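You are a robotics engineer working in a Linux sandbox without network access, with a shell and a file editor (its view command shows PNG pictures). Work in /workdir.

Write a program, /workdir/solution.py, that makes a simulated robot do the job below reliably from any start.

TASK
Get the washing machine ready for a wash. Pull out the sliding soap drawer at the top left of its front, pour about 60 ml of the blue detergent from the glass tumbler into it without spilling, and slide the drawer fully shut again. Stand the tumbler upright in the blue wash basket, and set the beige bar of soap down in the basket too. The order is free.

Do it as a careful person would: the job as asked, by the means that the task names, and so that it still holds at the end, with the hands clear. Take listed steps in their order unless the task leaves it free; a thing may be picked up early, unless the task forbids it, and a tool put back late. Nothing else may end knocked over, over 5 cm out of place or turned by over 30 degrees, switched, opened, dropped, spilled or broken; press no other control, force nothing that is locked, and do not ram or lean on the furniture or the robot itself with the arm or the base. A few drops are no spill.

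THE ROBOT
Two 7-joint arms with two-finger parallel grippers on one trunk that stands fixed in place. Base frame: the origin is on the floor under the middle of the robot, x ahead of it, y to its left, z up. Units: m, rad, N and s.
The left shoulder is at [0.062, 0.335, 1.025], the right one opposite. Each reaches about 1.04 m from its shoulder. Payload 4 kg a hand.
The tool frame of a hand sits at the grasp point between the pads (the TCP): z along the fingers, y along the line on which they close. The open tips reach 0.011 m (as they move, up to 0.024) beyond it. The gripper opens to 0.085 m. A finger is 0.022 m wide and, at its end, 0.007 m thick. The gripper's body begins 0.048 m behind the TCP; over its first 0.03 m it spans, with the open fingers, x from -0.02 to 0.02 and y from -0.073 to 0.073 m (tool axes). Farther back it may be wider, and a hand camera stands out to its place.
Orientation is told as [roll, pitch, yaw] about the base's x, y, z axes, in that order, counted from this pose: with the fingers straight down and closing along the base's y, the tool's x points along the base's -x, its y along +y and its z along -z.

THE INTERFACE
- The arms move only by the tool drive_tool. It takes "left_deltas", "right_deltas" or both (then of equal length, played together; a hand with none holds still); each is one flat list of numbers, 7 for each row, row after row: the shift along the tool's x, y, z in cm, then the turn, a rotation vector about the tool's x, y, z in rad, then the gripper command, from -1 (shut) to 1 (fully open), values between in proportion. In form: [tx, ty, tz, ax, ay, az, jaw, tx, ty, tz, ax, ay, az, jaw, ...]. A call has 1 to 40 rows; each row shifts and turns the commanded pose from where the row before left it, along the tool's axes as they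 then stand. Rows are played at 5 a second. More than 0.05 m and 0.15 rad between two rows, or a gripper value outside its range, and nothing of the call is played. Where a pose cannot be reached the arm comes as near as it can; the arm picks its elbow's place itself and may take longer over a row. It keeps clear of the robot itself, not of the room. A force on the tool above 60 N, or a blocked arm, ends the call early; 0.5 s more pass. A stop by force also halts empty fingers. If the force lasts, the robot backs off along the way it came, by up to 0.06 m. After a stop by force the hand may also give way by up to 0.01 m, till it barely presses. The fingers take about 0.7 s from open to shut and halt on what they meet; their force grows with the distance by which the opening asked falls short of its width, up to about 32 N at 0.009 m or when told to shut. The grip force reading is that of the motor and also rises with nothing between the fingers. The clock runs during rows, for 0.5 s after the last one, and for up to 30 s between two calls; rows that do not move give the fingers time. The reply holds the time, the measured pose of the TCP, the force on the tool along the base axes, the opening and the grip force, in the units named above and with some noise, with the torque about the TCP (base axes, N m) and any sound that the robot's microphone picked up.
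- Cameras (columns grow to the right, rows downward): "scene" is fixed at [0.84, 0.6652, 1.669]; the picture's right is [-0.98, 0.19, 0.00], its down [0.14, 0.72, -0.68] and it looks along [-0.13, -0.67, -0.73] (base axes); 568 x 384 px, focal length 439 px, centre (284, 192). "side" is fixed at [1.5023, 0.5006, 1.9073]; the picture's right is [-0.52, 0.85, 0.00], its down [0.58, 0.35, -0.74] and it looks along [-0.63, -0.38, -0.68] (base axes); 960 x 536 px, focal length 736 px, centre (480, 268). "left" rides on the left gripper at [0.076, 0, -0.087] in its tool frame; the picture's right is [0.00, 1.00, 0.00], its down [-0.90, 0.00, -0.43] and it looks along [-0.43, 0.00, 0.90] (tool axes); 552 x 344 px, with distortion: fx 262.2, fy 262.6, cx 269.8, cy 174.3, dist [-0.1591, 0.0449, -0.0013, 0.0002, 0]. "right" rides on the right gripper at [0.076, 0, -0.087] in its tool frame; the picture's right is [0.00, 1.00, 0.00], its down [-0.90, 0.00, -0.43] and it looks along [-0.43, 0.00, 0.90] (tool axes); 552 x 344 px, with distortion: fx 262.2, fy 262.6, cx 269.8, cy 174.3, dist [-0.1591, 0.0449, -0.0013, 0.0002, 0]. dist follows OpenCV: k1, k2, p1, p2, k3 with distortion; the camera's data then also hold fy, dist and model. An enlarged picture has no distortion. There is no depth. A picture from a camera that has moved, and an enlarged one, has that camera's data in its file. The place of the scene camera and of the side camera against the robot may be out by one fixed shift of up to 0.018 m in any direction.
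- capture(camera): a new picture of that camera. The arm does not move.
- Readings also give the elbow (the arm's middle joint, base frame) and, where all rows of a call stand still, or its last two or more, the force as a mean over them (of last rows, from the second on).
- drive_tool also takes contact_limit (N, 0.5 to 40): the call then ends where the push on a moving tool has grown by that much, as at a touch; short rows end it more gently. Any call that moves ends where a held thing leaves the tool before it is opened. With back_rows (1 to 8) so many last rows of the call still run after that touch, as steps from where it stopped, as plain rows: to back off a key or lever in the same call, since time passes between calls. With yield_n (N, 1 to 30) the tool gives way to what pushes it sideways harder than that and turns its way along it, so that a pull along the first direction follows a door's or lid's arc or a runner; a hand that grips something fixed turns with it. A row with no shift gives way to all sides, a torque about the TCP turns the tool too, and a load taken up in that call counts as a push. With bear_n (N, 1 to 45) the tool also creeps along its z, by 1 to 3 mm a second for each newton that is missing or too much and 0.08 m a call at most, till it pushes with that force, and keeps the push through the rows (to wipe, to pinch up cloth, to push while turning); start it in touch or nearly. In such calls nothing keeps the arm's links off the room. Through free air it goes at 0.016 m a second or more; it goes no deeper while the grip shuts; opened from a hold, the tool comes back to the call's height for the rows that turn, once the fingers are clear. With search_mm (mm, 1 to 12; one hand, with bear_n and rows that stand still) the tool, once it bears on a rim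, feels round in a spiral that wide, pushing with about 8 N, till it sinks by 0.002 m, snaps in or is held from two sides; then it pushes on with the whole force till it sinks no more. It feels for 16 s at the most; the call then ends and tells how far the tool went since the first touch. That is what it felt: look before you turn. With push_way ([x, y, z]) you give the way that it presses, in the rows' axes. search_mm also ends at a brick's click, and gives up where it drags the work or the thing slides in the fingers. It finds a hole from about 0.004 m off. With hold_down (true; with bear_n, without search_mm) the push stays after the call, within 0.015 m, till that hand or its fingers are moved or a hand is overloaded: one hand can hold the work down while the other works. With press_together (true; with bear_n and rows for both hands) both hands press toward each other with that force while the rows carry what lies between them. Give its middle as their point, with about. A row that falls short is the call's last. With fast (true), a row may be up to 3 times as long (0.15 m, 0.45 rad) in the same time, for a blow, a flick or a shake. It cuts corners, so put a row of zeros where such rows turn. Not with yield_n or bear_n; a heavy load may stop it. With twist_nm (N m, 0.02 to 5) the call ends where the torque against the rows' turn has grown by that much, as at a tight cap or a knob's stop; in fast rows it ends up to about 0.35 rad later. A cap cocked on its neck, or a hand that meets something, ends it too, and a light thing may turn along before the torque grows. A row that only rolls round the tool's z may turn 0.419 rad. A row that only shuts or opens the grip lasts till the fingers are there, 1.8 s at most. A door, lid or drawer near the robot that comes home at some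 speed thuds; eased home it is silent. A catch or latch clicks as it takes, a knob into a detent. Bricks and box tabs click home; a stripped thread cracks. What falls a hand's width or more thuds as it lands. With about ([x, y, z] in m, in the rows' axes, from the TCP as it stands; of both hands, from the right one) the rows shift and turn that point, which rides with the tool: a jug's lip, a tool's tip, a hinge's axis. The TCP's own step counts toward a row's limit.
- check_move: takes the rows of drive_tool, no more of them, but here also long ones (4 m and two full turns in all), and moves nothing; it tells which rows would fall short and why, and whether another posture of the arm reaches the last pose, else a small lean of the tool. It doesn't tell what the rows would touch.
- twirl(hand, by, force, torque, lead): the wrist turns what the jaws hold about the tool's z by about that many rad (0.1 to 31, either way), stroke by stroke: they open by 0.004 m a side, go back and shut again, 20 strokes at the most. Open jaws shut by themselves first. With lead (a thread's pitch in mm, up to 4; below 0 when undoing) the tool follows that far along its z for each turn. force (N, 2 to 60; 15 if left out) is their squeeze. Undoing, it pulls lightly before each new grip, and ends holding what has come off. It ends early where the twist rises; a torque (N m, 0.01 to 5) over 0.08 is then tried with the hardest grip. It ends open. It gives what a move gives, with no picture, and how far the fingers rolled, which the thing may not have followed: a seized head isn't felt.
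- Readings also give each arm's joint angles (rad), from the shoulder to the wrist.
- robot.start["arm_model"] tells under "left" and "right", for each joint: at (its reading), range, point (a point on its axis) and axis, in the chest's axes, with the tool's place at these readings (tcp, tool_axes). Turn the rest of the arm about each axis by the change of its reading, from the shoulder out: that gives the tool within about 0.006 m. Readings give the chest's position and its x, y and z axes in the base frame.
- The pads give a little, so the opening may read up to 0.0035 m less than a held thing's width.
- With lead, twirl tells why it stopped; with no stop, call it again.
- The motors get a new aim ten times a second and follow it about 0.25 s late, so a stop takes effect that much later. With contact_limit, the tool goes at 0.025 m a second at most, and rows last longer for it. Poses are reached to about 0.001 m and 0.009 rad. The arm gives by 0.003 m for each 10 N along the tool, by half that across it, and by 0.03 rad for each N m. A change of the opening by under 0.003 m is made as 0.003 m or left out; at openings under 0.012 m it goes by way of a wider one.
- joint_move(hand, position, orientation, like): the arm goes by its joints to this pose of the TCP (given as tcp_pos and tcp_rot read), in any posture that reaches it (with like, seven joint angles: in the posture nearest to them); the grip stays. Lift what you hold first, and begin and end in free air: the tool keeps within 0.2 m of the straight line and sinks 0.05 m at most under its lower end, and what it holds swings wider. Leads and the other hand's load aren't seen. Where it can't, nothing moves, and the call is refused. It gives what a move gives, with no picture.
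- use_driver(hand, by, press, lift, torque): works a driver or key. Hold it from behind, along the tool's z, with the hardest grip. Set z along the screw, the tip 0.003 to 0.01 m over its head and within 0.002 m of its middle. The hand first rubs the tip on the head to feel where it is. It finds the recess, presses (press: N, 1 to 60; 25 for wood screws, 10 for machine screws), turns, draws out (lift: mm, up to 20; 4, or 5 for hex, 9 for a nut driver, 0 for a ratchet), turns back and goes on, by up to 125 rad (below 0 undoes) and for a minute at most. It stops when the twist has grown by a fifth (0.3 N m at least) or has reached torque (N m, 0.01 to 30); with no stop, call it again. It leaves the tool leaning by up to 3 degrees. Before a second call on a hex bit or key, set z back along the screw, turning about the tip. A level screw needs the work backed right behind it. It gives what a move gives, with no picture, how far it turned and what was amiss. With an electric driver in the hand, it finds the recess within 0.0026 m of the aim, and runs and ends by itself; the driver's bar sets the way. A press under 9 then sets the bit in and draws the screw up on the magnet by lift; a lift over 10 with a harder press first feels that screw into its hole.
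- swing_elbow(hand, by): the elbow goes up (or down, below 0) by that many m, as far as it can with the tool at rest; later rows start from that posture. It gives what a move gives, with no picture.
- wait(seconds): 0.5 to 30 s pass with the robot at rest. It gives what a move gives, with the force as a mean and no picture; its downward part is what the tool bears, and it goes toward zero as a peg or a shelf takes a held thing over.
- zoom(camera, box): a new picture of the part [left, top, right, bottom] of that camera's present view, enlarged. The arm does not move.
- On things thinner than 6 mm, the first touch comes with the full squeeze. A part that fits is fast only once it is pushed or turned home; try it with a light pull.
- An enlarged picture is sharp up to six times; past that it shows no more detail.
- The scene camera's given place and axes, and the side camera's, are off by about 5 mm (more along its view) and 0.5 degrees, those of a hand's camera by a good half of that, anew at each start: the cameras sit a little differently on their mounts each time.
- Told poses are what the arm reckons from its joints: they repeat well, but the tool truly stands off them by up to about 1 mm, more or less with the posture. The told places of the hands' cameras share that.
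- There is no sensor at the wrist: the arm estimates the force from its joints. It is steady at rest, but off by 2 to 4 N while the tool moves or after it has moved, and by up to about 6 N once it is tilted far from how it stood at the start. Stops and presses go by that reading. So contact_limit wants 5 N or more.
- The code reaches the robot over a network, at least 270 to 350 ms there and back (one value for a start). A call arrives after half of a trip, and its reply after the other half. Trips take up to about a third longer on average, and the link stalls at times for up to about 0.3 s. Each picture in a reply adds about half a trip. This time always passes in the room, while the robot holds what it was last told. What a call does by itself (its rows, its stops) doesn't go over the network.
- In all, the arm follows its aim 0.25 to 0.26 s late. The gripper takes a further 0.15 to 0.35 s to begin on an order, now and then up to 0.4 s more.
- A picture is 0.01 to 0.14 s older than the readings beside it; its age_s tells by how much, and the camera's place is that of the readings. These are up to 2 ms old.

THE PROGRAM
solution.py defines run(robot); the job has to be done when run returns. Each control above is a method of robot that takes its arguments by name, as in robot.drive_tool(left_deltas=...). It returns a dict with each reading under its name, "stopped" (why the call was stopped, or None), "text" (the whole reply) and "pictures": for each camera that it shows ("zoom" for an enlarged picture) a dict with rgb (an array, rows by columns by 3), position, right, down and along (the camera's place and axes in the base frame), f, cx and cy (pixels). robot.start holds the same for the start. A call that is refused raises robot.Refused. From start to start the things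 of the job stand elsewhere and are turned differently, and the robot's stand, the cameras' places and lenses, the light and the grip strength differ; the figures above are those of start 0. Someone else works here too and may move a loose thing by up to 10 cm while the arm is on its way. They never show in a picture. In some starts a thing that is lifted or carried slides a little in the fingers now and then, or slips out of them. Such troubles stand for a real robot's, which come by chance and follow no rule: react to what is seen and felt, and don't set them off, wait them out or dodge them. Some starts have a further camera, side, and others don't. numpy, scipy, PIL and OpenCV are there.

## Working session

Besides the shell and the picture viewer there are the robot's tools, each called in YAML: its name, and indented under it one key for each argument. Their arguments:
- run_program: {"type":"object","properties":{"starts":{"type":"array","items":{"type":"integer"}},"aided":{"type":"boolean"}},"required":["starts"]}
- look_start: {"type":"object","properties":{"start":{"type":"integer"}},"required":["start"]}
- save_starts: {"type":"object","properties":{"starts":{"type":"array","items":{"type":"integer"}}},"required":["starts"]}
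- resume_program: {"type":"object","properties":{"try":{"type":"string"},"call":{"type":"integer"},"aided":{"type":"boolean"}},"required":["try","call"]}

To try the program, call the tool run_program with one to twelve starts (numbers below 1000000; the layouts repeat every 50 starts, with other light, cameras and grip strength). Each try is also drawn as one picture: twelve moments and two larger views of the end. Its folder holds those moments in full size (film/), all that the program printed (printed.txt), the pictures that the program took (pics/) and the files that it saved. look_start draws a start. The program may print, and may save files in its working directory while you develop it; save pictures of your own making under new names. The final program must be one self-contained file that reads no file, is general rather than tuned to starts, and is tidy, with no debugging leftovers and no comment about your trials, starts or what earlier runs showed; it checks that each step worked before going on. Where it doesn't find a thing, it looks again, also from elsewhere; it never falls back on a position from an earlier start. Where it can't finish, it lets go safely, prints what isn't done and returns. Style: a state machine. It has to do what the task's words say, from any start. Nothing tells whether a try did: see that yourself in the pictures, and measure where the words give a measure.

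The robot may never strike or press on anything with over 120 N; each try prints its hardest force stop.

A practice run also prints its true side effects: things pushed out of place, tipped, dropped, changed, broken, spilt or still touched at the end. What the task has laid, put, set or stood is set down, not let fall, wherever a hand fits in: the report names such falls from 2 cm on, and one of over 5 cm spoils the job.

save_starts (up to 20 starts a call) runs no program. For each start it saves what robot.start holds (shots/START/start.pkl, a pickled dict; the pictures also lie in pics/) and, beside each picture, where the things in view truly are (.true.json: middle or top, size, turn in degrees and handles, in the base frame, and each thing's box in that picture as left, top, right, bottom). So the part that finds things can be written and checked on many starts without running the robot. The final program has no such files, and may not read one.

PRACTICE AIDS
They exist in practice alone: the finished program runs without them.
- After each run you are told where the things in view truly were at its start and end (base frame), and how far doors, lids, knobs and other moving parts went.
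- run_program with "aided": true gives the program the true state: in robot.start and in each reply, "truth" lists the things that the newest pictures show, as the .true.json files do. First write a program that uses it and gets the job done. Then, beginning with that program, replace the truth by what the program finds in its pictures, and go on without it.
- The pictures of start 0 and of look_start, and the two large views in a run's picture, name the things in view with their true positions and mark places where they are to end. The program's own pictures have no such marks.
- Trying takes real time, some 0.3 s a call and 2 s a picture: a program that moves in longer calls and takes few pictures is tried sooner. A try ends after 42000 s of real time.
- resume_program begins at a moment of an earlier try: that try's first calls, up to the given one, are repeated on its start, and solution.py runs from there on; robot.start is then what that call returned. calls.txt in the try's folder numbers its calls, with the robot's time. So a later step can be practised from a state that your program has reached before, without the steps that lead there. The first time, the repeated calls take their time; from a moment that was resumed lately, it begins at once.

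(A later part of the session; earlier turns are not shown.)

run_program:
  starts: [117,118,119,120,121,122,123,124,125,126,127,128]

```text
start 117: the program ran to its end; ended at 351 s after 148 calls; force stops 0; side effects: none; picture: runs/024_start117/film.png
truly, at the start (base frame, m): washing machine soap drawer middle [0.836, 0.134, 0.77], slid to 0.0 (shut 0.0, open 0.2); detergent tumbler middle [0.859, 0.097, 0.895], turned 10.0 degrees; wash basket middle [0.784, -0.244, 0.905], turned -56.0 degrees; laundry soap middle [0.558, -0.108, 0.87], turned 99.0 degrees; washing machine start button middle [0.466, -0.119, 0.76], slid to -0.0 (shut 0.0, open 0.002); red pepper middle [0.434, -0.366, 0.815], turned -135.0 degrees; washing machine power button middle [0.54, -0.045, 0.76], slid to -0.0 (shut 0.0, open 0.002)
truly, at the end (base frame, m): washing machine soap drawer middle [0.836, 0.134, 0.77], slid to -0.0 (shut 0.0, open 0.2); detergent tumbler middle [0.845, -0.307, 0.899], turned -31.0 degrees; wash basket middle [0.784, -0.244, 0.905], turned -56.0 degrees; laundry soap middle [0.78, -0.234, 0.874], turned 155.0 degrees; pepper roaster lid middle [0.323, -0.662, 0.938], turned to -0.0 degrees (shut 0.0, open 100.0); pepper roaster dial middle [0.228, -0.567, 0.838], turned to 0.0 degrees (shut 0.0, open 180.0); pepper roaster middle [0.345, -0.684, 0.861], turned -135.0 degrees; red pepper middle [0.434, -0.366, 0.815], turned -135.0 degrees
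truly, parts that move: washing machine soap drawer slides from 0 (shut) to 200 (open) mm: 0 at the start, 0 to 169.9 on the way, -0 at the end; washing machine start button slides from 0 (shut) to 2 (open) mm: -0 at the start, -0 to -0 on the way, -0 at the end; washing machine power button slides from 0 (shut) to 2 (open) mm: -0 at the start, -0 to -0 on the way, -0 at the end; pepper roaster lid turns from 0 (shut) to 100 (open) degrees: -0 at the start, -0 to -0 on the way, -0 at the end; pepper roaster dial turns from 0 (shut) to 180 (open) degrees: 0 at the start, 0 to 0 on the way, 0 at the end; washing machine program dial turns from 0 (shut) to 315 (open) degrees: -0 at the start, -0 to -0 on the way, -0 at the end; washing machine door turns from 0 (shut) to 130 (open) degrees: 0 at the start, 0 to 0 on the way, 0 at the end
105 ml in the tumbler, 0 ml poured
40 ml in the tumbler, 65 ml poured

start 118: the program ran to its end; ended at 456 s after 202 calls; force stops 0; side effects: none; picture: runs/024_start118/film.png
truly, at the start (base frame, m): washing machine soap drawer middle [0.836, 0.133, 0.77], slid to 0.0 (shut 0.0, open 0.2); detergent tumbler middle [0.858, 0.123, 0.895], turned 86.0 degrees; wash basket middle [0.979, -0.071, 0.905], turned 38.0 degrees; laundry soap middle [0.594, -0.109, 0.87], turned 45.0 degrees; washing machine start button middle [0.466, -0.119, 0.76], slid to -0.0 (shut 0.0, open 0.002); washing machine program dial middle [0.644, 0.07, 0.776], turned to -0.0 degrees (shut 0.0, open 315.0)
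truly, at the end (base frame, m): washing machine soap drawer middle [0.836, 0.133, 0.77], slid to 0.0 (shut 0.0, open 0.2); detergent tumbler middle [1.006, -0.033, 0.899], turned 44.0 degrees; wash basket middle [0.979, -0.071, 0.905], turned 38.0 degrees; laundry soap middle [0.953, -0.096, 0.874], turned -4.0 degrees; pepper roaster lid middle [0.323, -0.662, 0.938], turned to -0.0 degrees (shut 0.0, open 100.0); pepper roaster dial middle [0.228, -0.567, 0.838], turned to 0.0 degrees (shut 0.0, open 180.0); pepper roaster middle [0.345, -0.684, 0.861], turned -135.0 degrees; red pepper middle [0.434, -0.366, 0.815], turned -135.0 degrees
truly, parts that move: washing machine soap drawer slides from 0 (shut) to 200 (open) mm: 0 at the start, 0 to 170.5 on the way, 0 at the end; washing machine start button slides from 0 (shut) to 2 (open) mm: -0 at the start, -0 to -0 on the way, -0 at the end; washing machine program dial turns from 0 (shut) to 315 (open) degrees: -0 at the start, -0 to -0 on the way, -0 at the end; pepper roaster lid turns from 0 (shut) to 100 (open) degrees: -0 at the start, -0 to -0 on the way, -0 at the end; pepper roaster dial turns from 0 (shut) to 180 (open) degrees: 0 at the start, 0 to 0 on the way, 0 at the end; washing machine door turns from 0 (shut) to 130 (open) degrees: 0 at the start, 0 to 0 on the way, 0 at the end; cold tap turns from 0 (shut) to 85 (open) degrees: 0 at the start, 0 to 0 on the way, 0 at the end
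93 ml in the tumbler, 0 ml poured
43 ml in the tumbler, 50 ml poured
38 ml in the tumbler, 55 ml poured
stow: no clear way for the arm

start 119: the program ran to its end; ended at 373 s after 147 calls; force stops 0; side effects: none; picture: runs/024_start119/film.png
truly, at the start (base frame, m): washing machine soap drawer middle [0.686, -0.497, 0.77], slid to 0.0 (shut 0.0, open 0.2); detergent tumbler middle [0.714, -0.554, 0.895], turned 97.0 degrees; wash basket middle [0.671, -0.795, 0.905], turned 0.0 degrees; laundry soap middle [0.335, -0.476, 0.87], turned 77.0 degrees; washing machine power button middle [0.35, -0.414, 0.76], slid to -0.0 (shut 0.0, open 0.002); washing machine start button middle [0.245, -0.414, 0.76], slid to -0.0 (shut 0.0, open 0.002)
truly, at the end (base frame, m): washing machine soap drawer middle [0.686, -0.497, 0.77], slid to -0.0 (shut 0.0, open 0.2); detergent tumbler middle [0.758, -0.81, 0.899], turned 113.0 degrees; wash basket middle [0.671, -0.795, 0.905], turned 0.0 degrees; laundry soap middle [0.64, -0.824, 0.874], turned 130.0 degrees; pepper roaster lid middle [-0.24, -0.696, 0.938], turned to -0.0 degrees (shut 0.0, open 100.0); red pepper middle [0.048, -0.566, 0.815], turned 180.0 degrees; pepper roaster dial middle [-0.24, -0.562, 0.838], turned to 0.0 degrees (shut 0.0, open 180.0); pepper roaster middle [-0.24, -0.728, 0.861], turned -180.0 degrees; red pepper middle [0.048, -0.786, 0.815], turned 180.0 degrees
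truly, parts that move: washing machine soap drawer slides from 0 (shut) to 200 (open) mm: 0 at the start, 0 to 169.3 on the way, -0 at the end; washing machine power button slides from 0 (shut) to 2 (open) mm: -0 at the start, -0 to -0 on the way, -0 at the end; washing machine start button slides from 0 (shut) to 2 (open) mm: -0 at the start, -0 to -0 on the way, -0 at the end; pepper roaster lid turns from 0 (shut) to 100 (open) degrees: -0 at the start, -0 to -0 on the way, -0 at the end; pepper roaster dial turns from 0 (shut) to 180 (open) degrees: 0 at the start, 0 to 0 on the way, 0 at the end; washing machine program dial turns from 0 (shut) to 315 (open) degrees: -0 at the start, -0 to -0 on the way, -0 at the end; cold tap turns from 0 (shut) to 85 (open) degrees: 0 at the start, 0 to 0 on the way, 0 at the end; boiler tap turns from 0 (shut) to 90 (open) degrees: 0 at the start, 0 to 0 on the way, 0 at the end
96 ml in the tumbler, 0 ml poured
33 ml in the tumbler, 63 ml poured

start 120: the program ran to its end; ended at 362 s after 146 calls; force stops 0; side effects: none; picture: runs/024_start120/film.png
truly, at the start (base frame, m): washing machine soap drawer middle [0.836, 0.133, 0.77], slid to 0.0 (shut 0.0, open 0.2); detergent tumbler middle [0.862, 0.11, 0.895], turned -57.0 degrees; wash basket middle [0.772, -0.281, 0.905], turned 129.0 degrees; laundry soap middle [0.571, -0.093, 0.87], turned -45.0 degrees; red pepper middle [0.434, -0.366, 0.815], turned -135.0 degrees; washing machine start button middle [0.466, -0.119, 0.76], slid to -0.0 (shut 0.0, open 0.002)
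truly, at the end (base frame, m): washing machine soap drawer middle [0.836, 0.133, 0.77], slid to -0.0 (shut 0.0, open 0.2); detergent tumbler middle [0.871, -0.317, 0.899], turned -66.0 degrees; wash basket middle [0.772, -0.281, 0.905], turned 129.0 degrees; laundry soap middle [0.745, -0.248, 0.874], turned 5.0 degrees; pepper roaster lid middle [0.323, -0.662, 0.938], turned to -0.0 degrees (shut 0.0, open 100.0); pepper roaster dial middle [0.228, -0.567, 0.838], turned to 0.0 degrees (shut 0.0, open 180.0); pepper roaster middle [0.345, -0.684, 0.861], turned -135.0 degrees; red pepper middle [0.434, -0.366, 0.815], turned -135.0 degrees
truly, parts that move: washing machine soap drawer slides from 0 (shut) to 200 (open) mm: 0 at the start, 0 to 169.9 on the way, -0 at the end; washing machine start button slides from 0 (shut) to 2 (open) mm: -0 at the start, -0 to -0 on the way, -0 at the end; pepper roaster lid turns from 0 (shut) to 100 (open) degrees: -0 at the start, -0 to -0 on the way, -0 at the end; pepper roaster dial turns from 0 (shut) to 180 (open) degrees: 0 at the start, 0 to 0 on the way, 0 at the end; washing machine program dial turns from 0 (shut) to 315 (open) degrees: -0 at the start, -0 to -0 on the way, -0 at the end; washing machine door turns from 0 (shut) to 130 (open) degrees: 0 at the start, 0 to 0 on the way, 0 at the end
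105 ml in the tumbler, 0 ml poured
44 ml in the tumbler, 61 ml poured

start 121: the program ran to its end; ended at 377 s after 147 calls; force stops 0; side effects: none; picture: runs/024_start121/film.png
truly, at the start (base frame, m): washing machine soap drawer middle [0.597, 0.186, 0.77], slid to 0.0 (shut 0.0, open 0.2); detergent tumbler middle [0.643, 0.154, 0.895], turned 156.0 degrees; wash basket middle [0.907, 0.125, 0.905], turned -109.0 degrees; laundry soap middle [0.611, -0.172, 0.87], turned -114.0 degrees; washing machine program dial middle [0.506, 0.005, 0.776], turned to -0.0 degrees (shut 0.0, open 315.0); washing machine power button middle [0.514, -0.15, 0.76], slid to -0.0 (shut 0.0, open 0.002); washing machine start button middle [0.514, -0.255, 0.76], slid to -0.0 (shut 0.0, open 0.002)
truly, at the end (base frame, m): washing machine soap drawer middle [0.597, 0.186, 0.77], slid to -0.0 (shut 0.0, open 0.2); detergent tumbler middle [0.981, 0.174, 0.899], turned 143.0 degrees; wash basket middle [0.907, 0.125, 0.905], turned -109.0 degrees; laundry soap middle [0.926, 0.09, 0.874], turned -160.0 degrees
truly, parts that move: washing machine soap drawer slides from 0 (shut) to 200 (open) mm: 0 at the start, 0 to 169.6 on the way, -0 at the end; washing machine program dial turns from 0 (shut) to 315 (open) degrees: -0 at the start, -0 to -0 on the way, -0 at the end; washing machine power button slides from 0 (shut) to 2 (open) mm: -0 at the start, -0 to -0 on the way, -0 at the end; washing machine start button slides from 0 (shut) to 2 (open) mm: -0 at the start, -0 to -0 on the way, -0 at the end; boiler tap turns from 0 (shut) to 90 (open) degrees: 0 at the start, 0 to 0 on the way, 0 at the end; pepper roaster lid turns from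 0 (shut) to 100 (open) degrees: -0 at the start, -0 to -0 on the way, -0 at the end; pepper roaster dial turns from 0 (shut) to 180 (open) degrees: 0 at the start, 0 to 0 on the way, 0 at the end; washing machine door turns from 0 (shut) to 130 (open) degrees: 0 at the start, 0 to 0 on the way, 0 at the end
100 ml in the tumbler, 0 ml poured
40 ml in the tumbler, 60 ml poured

start 122: the program ran to its end; ended at 367 s after 145 calls; force stops 0; side effects: none; picture: runs/024_start122/film.png
truly, at the start (base frame, m): washing machine soap drawer middle [0.836, 0.133, 0.77], slid to 0.0 (shut 0.0, open 0.2); detergent tumbler middle [0.877, 0.113, 0.895], turned -135.0 degrees; wash basket middle [0.853, -0.272, 0.905], turned 75.0 degrees; laundry soap middle [0.566, -0.107, 0.87], turned 78.0 degrees; washing machine start button middle [0.466, -0.119, 0.76], slid to -0.0 (shut 0.0, open 0.002); washing machine program dial middle [0.644, 0.07, 0.776], turned to -0.0 degrees (shut 0.0, open 315.0); washing machine power button middle [0.54, -0.045, 0.76], slid to -0.0 (shut 0.0, open 0.002); red pepper middle [0.434, -0.366, 0.815], turned -135.0 degrees
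truly, at the end (base frame, m): washing machine soap drawer middle [0.836, 0.133, 0.77], slid to 0.0 (shut 0.0, open 0.2); detergent tumbler middle [0.929, -0.216, 0.899], turned -163.0 degrees; wash basket middle [0.854, -0.272, 0.905], turned 75.0 degrees; laundry soap middle [0.878, -0.312, 0.874], turned 15.0 degrees; pepper roaster lid middle [0.323, -0.662, 0.938], turned to -0.0 degrees (shut 0.0, open 100.0); pepper roaster dial middle [0.228, -0.567, 0.838], turned to 0.0 degrees (shut 0.0, open 180.0); pepper roaster middle [0.345, -0.684, 0.861], turned -135.0 degrees; red pepper middle [0.434, -0.366, 0.815], turned -135.0 degrees
truly, parts that move: washing machine soap drawer slides from 0 (shut) to 200 (open) mm: 0 at the start, 0 to 170.5 on the way, 0 at the end; washing machine start button slides from 0 (shut) to 2 (open) mm: -0 at the start, -0 to -0 on the way, -0 at the end; washing machine program dial turns from 0 (shut) to 315 (open) degrees: -0 at the start, -0 to -0 on the way, -0 at the end; washing machine power button slides from 0 (shut) to 2 (open) mm: -0 at the start, -0 to -0 on the way, -0 at the end; pepper roaster lid turns from 0 (shut) to 100 (open) degrees: -0 at the start, -0 to -0 on the way, -0 at the end; pepper roaster dial turns from 0 (shut) to 180 (open) degrees: 0 at the start, 0 to 0 on the way, 0 at the end; washing machine door turns from 0 (shut) to 130 (open) degrees: 0 at the start, 0 to 0 on the way, 0 at the end
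94 ml in the tumbler, 0 ml poured
34 ml in the tumbler, 60 ml poured

start 123: the program ran to its end; ended at 341 s after 141 calls; force stops 0; side effects: none; picture: runs/024_start123/film.png
truly, at the start (base frame, m): washing machine soap drawer middle [0.872, 0.098, 0.77], slid to 0.0 (shut 0.0, open 0.2); detergent tumbler middle [0.882, 0.065, 0.895], turned -140.0 degrees; wash basket middle [0.789, -0.298, 0.905], turned 51.0 degrees; laundry soap middle [0.629, -0.14, 0.87], turned 130.0 degrees; washing machine start button middle [0.501, -0.154, 0.76], slid to -0.0 (shut 0.0, open 0.002); washing machine program dial middle [0.679, 0.035, 0.776], turned to -0.0 degrees (shut 0.0, open 315.0)
truly, at the end (base frame, m): washing machine soap drawer middle [0.872, 0.098, 0.77], slid to -0.0 (shut 0.0, open 0.2); detergent tumbler middle [0.88, -0.274, 0.899], turned -174.0 degrees; wash basket middle [0.789, -0.298, 0.905], turned 51.0 degrees; laundry soap middle [0.762, -0.31, 0.874], turned -175.0 degrees; pepper roaster lid middle [0.358, -0.697, 0.938], turned to -0.0 degrees (shut 0.0, open 100.0); pepper roaster dial middle [0.263, -0.602, 0.838], turned to 0.0 degrees (shut 0.0, open 180.0); pepper roaster middle [0.381, -0.72, 0.861], turned -135.0 degrees; red pepper middle [0.47, -0.401, 0.815], turned -135.0 degrees
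truly, parts that move: washing machine soap drawer slides from 0 (shut) to 200 (open) mm: 0 at the start, 0 to 169.4 on the way, -0 at the end; washing machine start button slides from 0 (shut) to 2 (open) mm: -0 at the start, -0 to -0 on the way, -0 at the end; washing machine program dial turns from 0 (shut) to 315 (open) degrees: -0 at the start, -0 to -0 on the way, -0 at the end; pepper roaster lid turns from 0 (shut) to 100 (open) degrees: -0 at the start, -0 to -0 on the way, -0 at the end; pepper roaster dial turns from 0 (shut) to 180 (open) degrees: 0 at the start, 0 to 0 on the way, 0 at the end; washing machine power button slides from 0 (shut) to 2 (open) mm: -0 at the start, -0 to -0 on the way, -0 at the end; washing machine door turns from 0 (shut) to 130 (open) degrees: 0 at the start, 0 to 0 on the way, 0 at the end
110 ml in the tumbler, 0 ml poured
48 ml in the tumbler, 62 ml poured

start 124: the program ran to its end; ended at 358 s after 144 calls; force stops 0; side effects: none; picture: runs/024_start124/film.png
truly, at the start (base frame, m): washing machine soap drawer middle [0.836, 0.134, 0.77], slid to 0.0 (shut 0.0, open 0.2); detergent tumbler middle [0.891, 0.072, 0.895], turned 149.0 degrees; wash basket middle [0.78, -0.278, 0.905], turned 63.0 degrees; laundry soap middle [0.595, -0.111, 0.87], turned 172.0 degrees; washing machine program dial middle [0.644, 0.071, 0.776], turned to -0.0 degrees (shut 0.0, open 315.0)
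truly, at the end (base frame, m): washing machine soap drawer middle [0.836, 0.134, 0.77], slid to -0.0 (shut 0.0, open 0.2); detergent tumbler middle [0.844, -0.242, 0.899], turned 140.0 degrees; wash basket middle [0.78, -0.278, 0.905], turned 63.0 degrees; laundry soap middle [0.789, -0.33, 0.874], turned 175.0 degrees; pepper roaster lid middle [0.323, -0.662, 0.938], turned to -0.0 degrees (shut 0.0, open 100.0); pepper roaster dial middle [0.228, -0.567, 0.838], turned to 0.0 degrees (shut 0.0, open 180.0); pepper roaster middle [0.345, -0.684, 0.861], turned -135.0 degrees; red pepper middle [0.434, -0.366, 0.815], turned -135.0 degrees
truly, parts that move: washing machine soap drawer slides from 0 (shut) to 200 (open) mm: 0 at the start, 0 to 167.7 on the way, -0 at the end; washing machine program dial turns from 0 (shut) to 315 (open) degrees: -0 at the start, -0 to -0 on the way, -0 at the end; pepper roaster lid turns from 0 (shut) to 100 (open) degrees: -0 at the start, -0 to -0 on the way, -0 at the end; pepper roaster dial turns from 0 (shut) to 180 (open) degrees: 0 at the start, 0 to 0 on the way, 0 at the end; washing machine door turns from 0 (shut) to 130 (open) degrees: 0 at the start, 0 to 0 on the way, 0 at the end
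111 ml in the tumbler, 0 ml poured
51 ml in the tumbler, 61 ml poured

start 125: the program ran to its end; ended at 337 s after 137 calls; force stops 0; side effects: none; picture: runs/024_start125/film.png
truly, at the start (base frame, m): washing machine soap drawer middle [0.872, 0.169, 0.77], slid to 0.0 (shut 0.0, open 0.2); detergent tumbler middle [0.884, 0.14, 0.895], turned 129.0 degrees; wash basket middle [0.922, -0.201, 0.905], turned 25.0 degrees; laundry soap middle [0.606, -0.058, 0.87], turned -45.0 degrees; red pepper middle [0.47, -0.331, 0.815], turned -135.0 degrees; washing machine start button middle [0.501, -0.084, 0.76], slid to -0.0 (shut 0.0, open 0.002); washing machine power button middle [0.575, -0.01, 0.76], slid to -0.0 (shut 0.0, open 0.002)
truly, at the end (base frame, m): washing machine soap drawer middle [0.872, 0.169, 0.77], slid to 0.0 (shut 0.0, open 0.2); detergent tumbler middle [1.014, -0.178, 0.899], turned 95.0 degrees; wash basket middle [0.922, -0.201, 0.905], turned 25.0 degrees; laundry soap middle [0.931, -0.23, 0.874], turned -5.0 degrees; pepper roaster lid middle [0.358, -0.627, 0.938], turned to -0.0 degrees (shut 0.0, open 100.0); pepper roaster dial middle [0.263, -0.532, 0.838], turned to 0.0 degrees (shut 0.0, open 180.0); pepper roaster middle [0.38, -0.649, 0.861], turned -135.0 degrees; red pepper middle [0.47, -0.331, 0.815], turned -135.0 degrees
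truly, parts that move: washing machine soap drawer slides from 0 (shut) to 200 (open) mm: 0 at the start, 0 to 168.9 on the way, 0 at the end; washing machine start button slides from 0 (shut) to 2 (open) mm: -0 at the start, -0 to -0 on the way, -0 at the end; washing machine power button slides from 0 (shut) to 2 (open) mm: -0 at the start, -0 to -0 on the way, -0 at the end; pepper roaster lid turns from 0 (shut) to 100 (open) degrees: -0 at the start, -0 to -0 on the way, -0 at the end; pepper roaster dial turns from 0 (shut) to 180 (open) degrees: 0 at the start, 0 to 0 on the way, 0 at the end; washing machine program dial turns from 0 (shut) to 315 (open) degrees: -0 at the start, -0 to -0 on the way, -0 at the end; washing machine door turns from 0 (shut) to 130 (open) degrees: 0 at the start, 0 to 0 on the way, 0 at the end
103 ml in the tumbler, 0 ml poured
41 ml in the tumbler, 62 ml poured

start 126: the program ran to its end; ended at 361 s after 145 calls; force stops 0; side effects: none; picture: runs/024_start126/film.png
truly, at the start (base frame, m): washing machine soap drawer middle [0.872, 0.098, 0.77], slid to 0.0 (shut 0.0, open 0.2); detergent tumbler middle [0.911, 0.072, 0.895], turned -139.0 degrees; wash basket middle [0.89, -0.281, 0.905], turned -154.0 degrees; laundry soap middle [0.589, -0.136, 0.87], turned 163.0 degrees; washing machine start button middle [0.501, -0.155, 0.76], slid to -0.0 (shut 0.0, open 0.002); washing machine power button middle [0.575, -0.08, 0.76], slid to -0.0 (shut 0.0, open 0.002); red pepper middle [0.47, -0.401, 0.815], turned -135.0 degrees
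truly, at the end (base frame, m): washing machine soap drawer middle [0.872, 0.098, 0.77], slid to -0.0 (shut 0.0, open 0.2); detergent tumbler middle [0.968, -0.242, 0.899], turned -163.0 degrees; wash basket middle [0.89, -0.281, 0.905], turned -154.0 degrees; laundry soap middle [0.865, -0.327, 0.874], turned 155.0 degrees; pepper roaster lid middle [0.358, -0.697, 0.938], turned to -0.0 degrees (shut 0.0, open 100.0); pepper roaster dial middle [0.263, -0.602, 0.838], turned to 0.0 degrees (shut 0.0, open 180.0); pepper roaster middle [0.38, -0.72, 0.861], turned -135.0 degrees; red pepper middle [0.47, -0.401, 0.815], turned -135.0 degrees
truly, parts that move: washing machine soap drawer slides from 0 (shut) to 200 (open) mm: 0 at the start, 0 to 169.6 on the way, -0 at the end; washing machine start button slides from 0 (shut) to 2 (open) mm: -0 at the start, -0 to -0 on the way, -0 at the end; washing machine power button slides from 0 (shut) to 2 (open) mm: -0 at the start, -0 to -0 on the way, -0 at the end; pepper roaster lid turns from 0 (shut) to 100 (open) degrees: -0 at the start, -0 to -0 on the way, -0 at the end; pepper roaster dial turns from 0 (shut) to 180 (open) degrees: 0 at the start, 0 to 0 on the way, 0 at the end; washing machine program dial turns from 0 (shut) to 315 (open) degrees: -0 at the start, -0 to -0 on the way, -0 at the end; washing machine door turns from 0 (shut) to 130 (open) degrees: 0 at the start, 0 to 0 on the way, 0 at the end
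108 ml in the tumbler, 0 ml poured
39 ml in the tumbler, 69 ml poured

start 127: the program ran to its end; ended at 342 s after 140 calls; force stops 0; side effects: none; picture: runs/024_start127/film.png
truly, at the start (base frame, m): washing machine soap drawer middle [0.836, 0.133, 0.77], slid to 0.0 (shut 0.0, open 0.2); detergent tumbler middle [0.891, 0.099, 0.895], turned 169.0 degrees; wash basket middle [0.853, -0.245, 0.905], turned 93.0 degrees; laundry soap middle [0.584, -0.088, 0.87], turned -36.0 degrees; red pepper middle [0.434, -0.366, 0.815], turned -135.0 degrees; washing machine start button middle [0.466, -0.119, 0.76], slid to -0.0 (shut 0.0, open 0.002); washing machine power button middle [0.54, -0.045, 0.76], slid to -0.0 (shut 0.0, open 0.002)
truly, at the end (base frame, m): washing machine soap drawer middle [0.836, 0.133, 0.77], slid to -0.0 (shut 0.0, open 0.2); detergent tumbler middle [0.911, -0.21, 0.899], turned 141.0 degrees; wash basket middle [0.853, -0.245, 0.905], turned 93.0 degrees; laundry soap middle [0.878, -0.306, 0.874], turned -15.0 degrees; pepper roaster lid middle [0.323, -0.662, 0.938], turned to -0.0 degrees (shut 0.0, open 100.0); pepper roaster dial middle [0.228, -0.567, 0.838], turned to 0.0 degrees (shut 0.0, open 180.0); pepper roaster middle [0.345, -0.684, 0.861], turned -135.0 degrees; red pepper middle [0.434, -0.366, 0.815], turned -135.0 degrees
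truly, parts that move: washing machine soap drawer slides from 0 (shut) to 200 (open) mm: 0 at the start, 0 to 169.3 on the way, -0 at the end; washing machine start button slides from 0 (shut) to 2 (open) mm: -0 at the start, -0 to -0 on the way, -0 at the end; washing machine power button slides from 0 (shut) to 2 (open) mm: -0 at the start, -0 to -0 on the way, -0 at the end; pepper roaster lid turns from 0 (shut) to 100 (open) degrees: -0 at the start, -0 to -0 on the way, -0 at the end; pepper roaster dial turns from 0 (shut) to 180 (open) degrees: 0 at the start, 0 to 0 on the way, 0 at the end; washing machine program dial turns from 0 (shut) to 315 (open) degrees: -0 at the start, -0 to -0 on the way, -0 at the end; washing machine door turns from 0 (shut) to 130 (open) degrees: 0 at the start, 0 to 0 on the way, 0 at the end
103 ml in the tumbler, 0 ml poured
46 ml in the tumbler, 57 ml poured

start 128: the program ran to its end; ended at 460 s after 194 calls; force stops 0; side effects: none; picture: runs/024_start128/film.png
truly, at the start (base frame, m): washing machine soap drawer middle [0.836, 0.133, 0.77], slid to 0.0 (shut 0.0, open 0.2); detergent tumbler middle [0.856, 0.094, 0.895], turned -19.0 degrees; wash basket middle [0.953, -0.164, 0.905], turned -31.0 degrees; laundry soap middle [0.602, -0.129, 0.87], turned -119.0 degrees
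truly, at the end (base frame, m): washing machine soap drawer middle [0.836, 0.133, 0.77], slid to 0.0 (shut 0.0, open 0.2); detergent tumbler middle [0.994, -0.189, 0.899], turned -66.0 degrees; wash basket middle [0.953, -0.164, 0.905], turned -31.0 degrees; laundry soap middle [0.943, -0.125, 0.874], turned -155.0 degrees; pepper roaster lid middle [0.323, -0.662, 0.938], turned to -0.0 degrees (shut 0.0, open 100.0); pepper roaster dial middle [0.228, -0.567, 0.838], turned to 0.0 degrees (shut 0.0, open 180.0); pepper roaster middle [0.345, -0.684, 0.861], turned -135.0 degrees; red pepper middle [0.434, -0.366, 0.815], turned -135.0 degrees
truly, parts that move: washing machine soap drawer slides from 0 (shut) to 200 (open) mm: 0 at the start, 0 to 167.4 on the way, 0 at the end; pepper roaster lid turns from 0 (shut) to 100 (open) degrees: -0 at the start, -0 to -0 on the way, -0 at the end; pepper roaster dial turns from 0 (shut) to 180 (open) degrees: 0 at the start, 0 to 0 on the way, 0 at the end; washing machine program dial turns from 0 (shut) to 315 (open) degrees: -0 at the start, -0 to -0 on the way, -0 at the end; washing machine start button slides from 0 (shut) to 2 (open) mm: -0 at the start, -0 to -0 on the way, -0 at the end; washing machine power button slides from 0 (shut) to 2 (open) mm: -0 at the start, -0 to -0 on the way, -0 at the end; washing machine door turns from 0 (shut) to 130 (open) degrees: 0 at the start, 0 to 0 on the way, 0 at the end
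take_for_basket: the soap has slid in the fingers
96 ml in the tumbler, 0 ml poured
38 ml in the tumbler, 58 ml poured
stow: no clear way for the arm
```

```bash
cd /workdir; for s in 126 118 128 117; do echo == $s; ls runs/024_start$s/pics | tr '\n' ' '; echo; done; awk '{printf "%s:%s:%s ", $1,$2,substr($4,1,4)}' runs/024_start126/calls.txt
```

```text
== 126
000_left.json 000_left.png 000_right.json 000_right.png 000_scene.json 000_scene.png 000_side.json 000_side.png 007_scene.json 007_scene.png 008_side.json 008_side.png 013_left.json 013_left.png 014_left.json 014_left.png 016_zoom.json 016_zoom.png 019_left.json 019_left.png 028_right.json 028_right.png 029_zoom.json 029_zoom.png 032_right.json 032_right.png 034_right.json 034_right.png 038_right.json 038_right.png 040_right.json 040_right.png 043_right.json 043_right.png 046_right.json 046_right.png 047_right.json 047_right.png 054_right.json 054_right.png 084_left.json 084_left.png 085_left.json 085_left.png 087_zoom.json 087_zoom.png 089_left.json 089_left.png 091_left.json 091_left.png 095_left.json 095_left.png 097_left.json 097_left.png 099_left.json 099_left.png 102_left.json 102_left.png 104_left.json 104_left.png 107_left.json 107_left.png 109_left.json 109_left.png 113_left.json 113_left.png 117_left.json 117_left.png 120_left.json 120_left.png 121_left.json 121_left.png 123_left.json 123_left.png 128_left.json 128_left.png 129_zoom.json 129_zoom.png 148_right.json 148_right.png 150_right.json 150_right.png 152_right.json 152_right.png 156_right.json 156_right.png 158_right.json 158_right.png 160_right.json 160_right.png 162_right.json 162_right.png 163_right.json 163_right.png 166_right.json 166_right.png 168_right.json 168_right.png 169_right.json 169_right.png 175_right.json 175_right.png 
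== 118
000_left.json 000_left.png 000_right.json 000_right.png 000_scene.json 000_scene.png 000_side.json 000_side.png 007_scene.json 007_scene.png 008_side.json 008_side.png 013_left.json 013_left.png 014_left.json 014_left.png 015_zoom.json 015_zoom.png 019_left.json 019_left.png 028_right.json 028_right.png 029_zoom.json 029_zoom.png 032_right.json 032_right.png 034_right.json 034_right.png 038_right.json 038_right.png 040_right.json 040_right.png 043_right.json 043_right.png 046_right.json 046_right.png 047_right.json 047_right.png 054_right.json 054_right.png 084_left.json 084_left.png 085_zoom.json 085_zoom.png 086_left.json 086_left.png 088_zoom.json 088_zoom.png 089_zoom.json 089_zoom.png 091_left.json 091_left.png 092_zoom.json 092_zoom.png 094_left.json 094_left.png 095_zoom.json 095_zoom.png 099_left.json 099_left.png 101_left.json 101_left.png 103_left.json 103_left.png 106_left.json 106_left.png 108_left.json 108_left.png 111_left.json 111_left.png 113_left.json 113_left.png 117_left.json 117_left.png 121_left.json 121_left.png 124_left.json 124_left.png 128_left.json 128_left.png 129_zoom.json 129_zoom.png 133_left.json 133_left.png 135_left.json 135_left.png 137_left.json 137_left.png 141_left.json 141_left.png 143_left.json 143_left.png 145_left.json 145_left.png 147_left.json 147_left.png 150_left.json 150_left.png 152_left.json 152_left.png 154_left.json 154_left.png 158_left.json 158_left.png 162_left.json 162_left.png 165_left.json 165_left.png 170_left.json 170_left.png 171_zoom.json 171_zoom.png 190_right.json 190_right.png 192_right.json 192_right.png 194_right.json 194_right.png 197_right.json 197_right.png 200_right.json 200_right.png 202_right.json 202_right.png 203_right.json 203_right.png 205_right.json 205_right.png 211_right.json 211_right.png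 214_right.json 214_right.png 216_right.json 216_right.png 218_right.json 218_right.png 221_right.json 221_right.png 223_right.json 223_right.png 225_right.json 225_right.png 228_right.json 228_right.png 229_right.json 229_right.png 234_right.json 234_right.png 
== 128
000_left.json 000_left.png 000_right.json 000_right.png 000_scene.json 000_scene.png 000_side.json 000_side.png 007_scene.json 007_scene.png 008_side.json 008_side.png 013_left.json 013_left.png 015_left.json 015_left.png 016_zoom.json 016_zoom.png 027_right.json 027_right.png 030_right.json 030_right.png 031_zoom.json 031_zoom.png 034_right.json 034_right.png 036_right.json 036_right.png 040_right.json 040_right.png 043_right.json 043_right.png 049_right.json 049_right.png 050_zoom.json 050_zoom.png 061_left.json 061_left.png 062_zoom.json 062_zoom.png 071_right.json 071_right.png 072_zoom.json 072_zoom.png 075_right.json 075_right.png 077_right.json 077_right.png 081_right.json 081_right.png 083_right.json 083_right.png 086_right.json 086_right.png 088_right.json 088_right.png 089_right.json 089_right.png 095_right.json 095_right.png 122_left.json 122_left.png 123_left.json 123_left.png 124_zoom.json 124_zoom.png 126_left.json 126_left.png 129_left.json 129_left.png 132_left.json 132_left.png 134_left.json 134_left.png 136_left.json 136_left.png 139_left.json 139_left.png 141_left.json 141_left.png 143_left.json 143_left.png 146_left.json 146_left.png 149_left.json 149_left.png 154_left.json 154_left.png 157_left.json 157_left.png 162_left.json 162_left.png 163_zoom.json 163_zoom.png 164_zoom.json 164_zoom.png 183_right.json 183_right.png 185_right.json 185_right.png 187_right.json 187_right.png 190_right.json 190_right.png 192_right.json 192_right.png 195_right.json 195_right.png 196_right.json 196_right.png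 198_right.json 198_right.png 205_right.json 205_right.png 207_right.json 207_right.png 209_right.json 209_right.png 211_right.json 211_right.png 214_right.json 214_right.png 216_right.json 216_right.png 219_right.json 219_right.png 221_right.json 221_right.png 222_right.json 222_right.png 228_right.json 228_right.png 229_zoom.json 229_zoom.png 
== 117
000_left.json 000_left.png 000_right.json 000_right.png 000_scene.json 000_scene.png 000_side.json 000_side.png 009_scene.json 009_scene.png 010_side.json 010_side.png 015_left.json 015_left.png 016_left.json 016_left.png 017_zoom.json 017_zoom.png 027_right.json 027_right.png 038_left.json 038_left.png 039_zoom.json 039_zoom.png 042_left.json 042_left.png 044_left.json 044_left.png 048_left.json 048_left.png 050_left.json 050_left.png 053_left.json 053_left.png 055_left.json 055_left.png 057_left.json 057_left.png 064_left.json 064_left.png 092_left.json 092_left.png 093_left.json 093_left.png 095_zoom.json 095_zoom.png 097_left.json 097_left.png 099_left.json 099_left.png 103_left.json 103_left.png 105_left.json 105_left.png 107_left.json 107_left.png 110_left.json 110_left.png 112_left.json 112_left.png 115_left.json 115_left.png 117_left.json 117_left.png 121_left.json 121_left.png 125_left.json 125_left.png 128_left.json 128_left.png 133_left.json 133_left.png 134_zoom.json 134_zoom.png 152_right.json 152_right.png 155_right.json 155_right.png 157_right.json 157_right.png 160_right.json 160_right.png 162_right.json 162_right.png 164_right.json 164_right.png 167_right.json 167_right.png 168_right.json 168_right.png 170_right.json 170_right.png 172_right.json 172_right.png 173_right.json 173_right.png 179_right.json 179_right.png 
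1:6.0:join 2:10.3:join 3:16.9:join 4:19.7:join 5:20.0:capt 6:20.5:capt 7:25.1:join 8:27.8:join 9:29.4:join 10:29.8:capt 11:30.4:capt 12:33.5:zoom 13:38.7:join 14:39.1:capt 15:44.4:join 16:47.4:join 17:50.5:join 18:54.0:join 19:56.7:join 20:57.0:capt 21:59.7:zoom 22:62.2:driv 23:62.5:capt 24:65.1:driv 25:65.4:capt 26:69.2:driv 27:71.5:driv 28:71.8:capt 29:73.6:driv 30:74.0:capt 31:77.1:driv 32:77.4:capt 33:83.4:driv 34:83.8:capt 35:84.3:capt 36:91.4:driv 37:95.2:driv 38:96.7:driv 39:99.5:driv 40:99.8:capt 41:104.0:join 42:107.7:join 43:109.0:join 44:111.7:join 45:115.2:join 46:119.0:join 47:120.3:join 48:122.5:driv 49:125.5:driv 50:127.3:driv 51:130.2:driv 52:131.8:driv 53:133.4:driv 54:136.3:driv 55:137.9:driv 56:142.7:driv 57:145.2:driv 58:149.0:driv 59:151.4:join 60:154.4:join 61:156.3:join 62:157.9:driv 63:158.3:capt 64:160.1:capt 65:161.0:zoom 66:163.5:driv 67:163.8:capt 68:166.0:driv 69:166.3:capt 70:169.8:driv 71:171.9:driv 72:172.2:capt 73:174.1:driv 74:174.5:capt 75:176.1:driv 76:176.5:capt 77:181.3:driv 78:181.6:capt 79:187.1:driv 80:187.5:capt 81:191.3:driv 82:191.6:capt 83:195.7:driv 84:196.0:capt 85:200.0:driv 86:209.8:wait 87:210.2:capt 88:215.1:driv 89:217.0:wait 90:220.2:driv 91:220.5:capt 92:228.3:driv 93:228.6:capt 94:229.2:capt 95:232.1:driv 96:232.4:capt 97:238.1:driv 98:239.8:driv 99:242.4:driv 100:242.7:capt 101:243.7:zoom 102:247.5:join 103:249.7:join 104:252.3:join 105:255.1:driv 106:258.1:driv 107:266.4:driv 108:270.6:driv 109:274.7:driv 110:278.8:join 111:282.7:join 112:283.9:join 113:287.7:join 114:291.5:join 115:292.8:join 116:294.2:driv 117:294.5:capt 118:298.2:driv 119:298.6:capt 120:300.7:driv 121:301.0:capt 122:304.4:driv 123:306.5:driv 124:306.8:capt 125:308.7:driv 126:309.0:capt 127:312.3:driv 128:312.6:capt 129:318.6:driv 130:318.9:capt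 131:319.5:capt 132:325.7:driv 133:326.0:capt 134:332.8:driv 135:333.2:capt 136:333.8:capt 137:340.6:driv 138:344.2:driv 139:346.7:driv 140:350.3:driv 141:350.7:capt 142:354.7:join 143:357.3:join 144:359.4:join 145:360.9:join 
```

View /workdir/runs/024_start126/film.png

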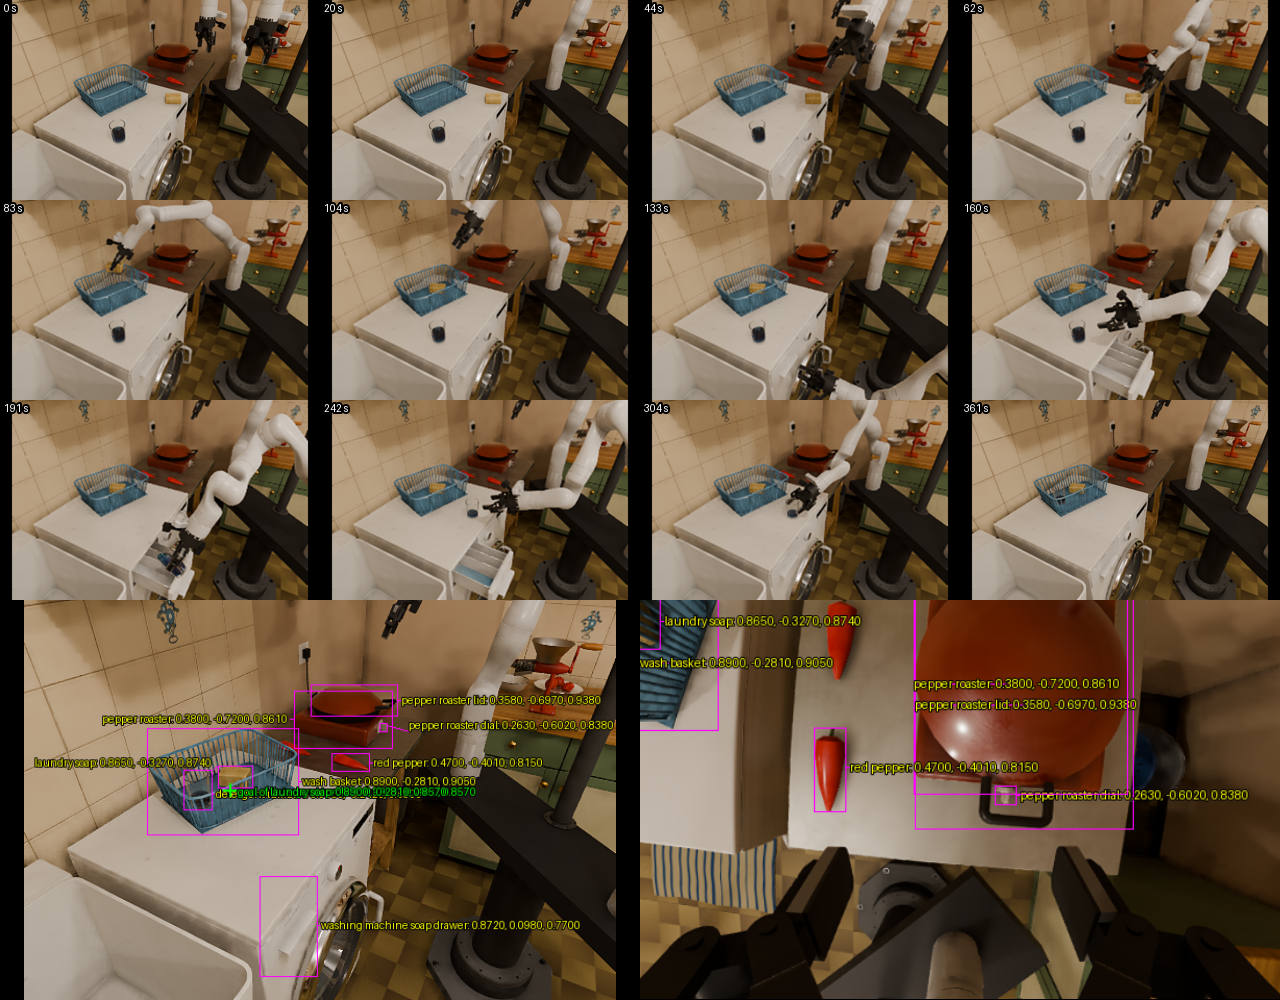

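```bash
cd /workdir/dev; cat > x4.py <<'E'
import sys,glob,cv2,numpy as np
ims=[]
for a in sys.argv[1:]:
    r,ns=a.split(':'); d=glob.glob('/workdir/runs/%03d_start%s'%(int(r.split('_')[0]),r.split('_')[1]))[0]
    for n in ns.split(','):
        f=glob.glob(f'{d}/pics/{int(n):03d}_*.png')[0]
        im=cv2.resize(cv2.imread(f),(480,300)); cv2.putText(im,f"{r} {n}",(4,16),0,.5,(0,255,0),1); ims.append(im)
ims+=[ims[0]*0]*(-len(ims)%4)
cv2.imwrite('a.png',np.vstack([np.hstack(ims[i:i+4]) for i in range(0,len(ims),4)]))
E
python x4.py 24_126:95,99,102,104,107,109,113,117,120,123,87,129
```

```text
(no output)
```

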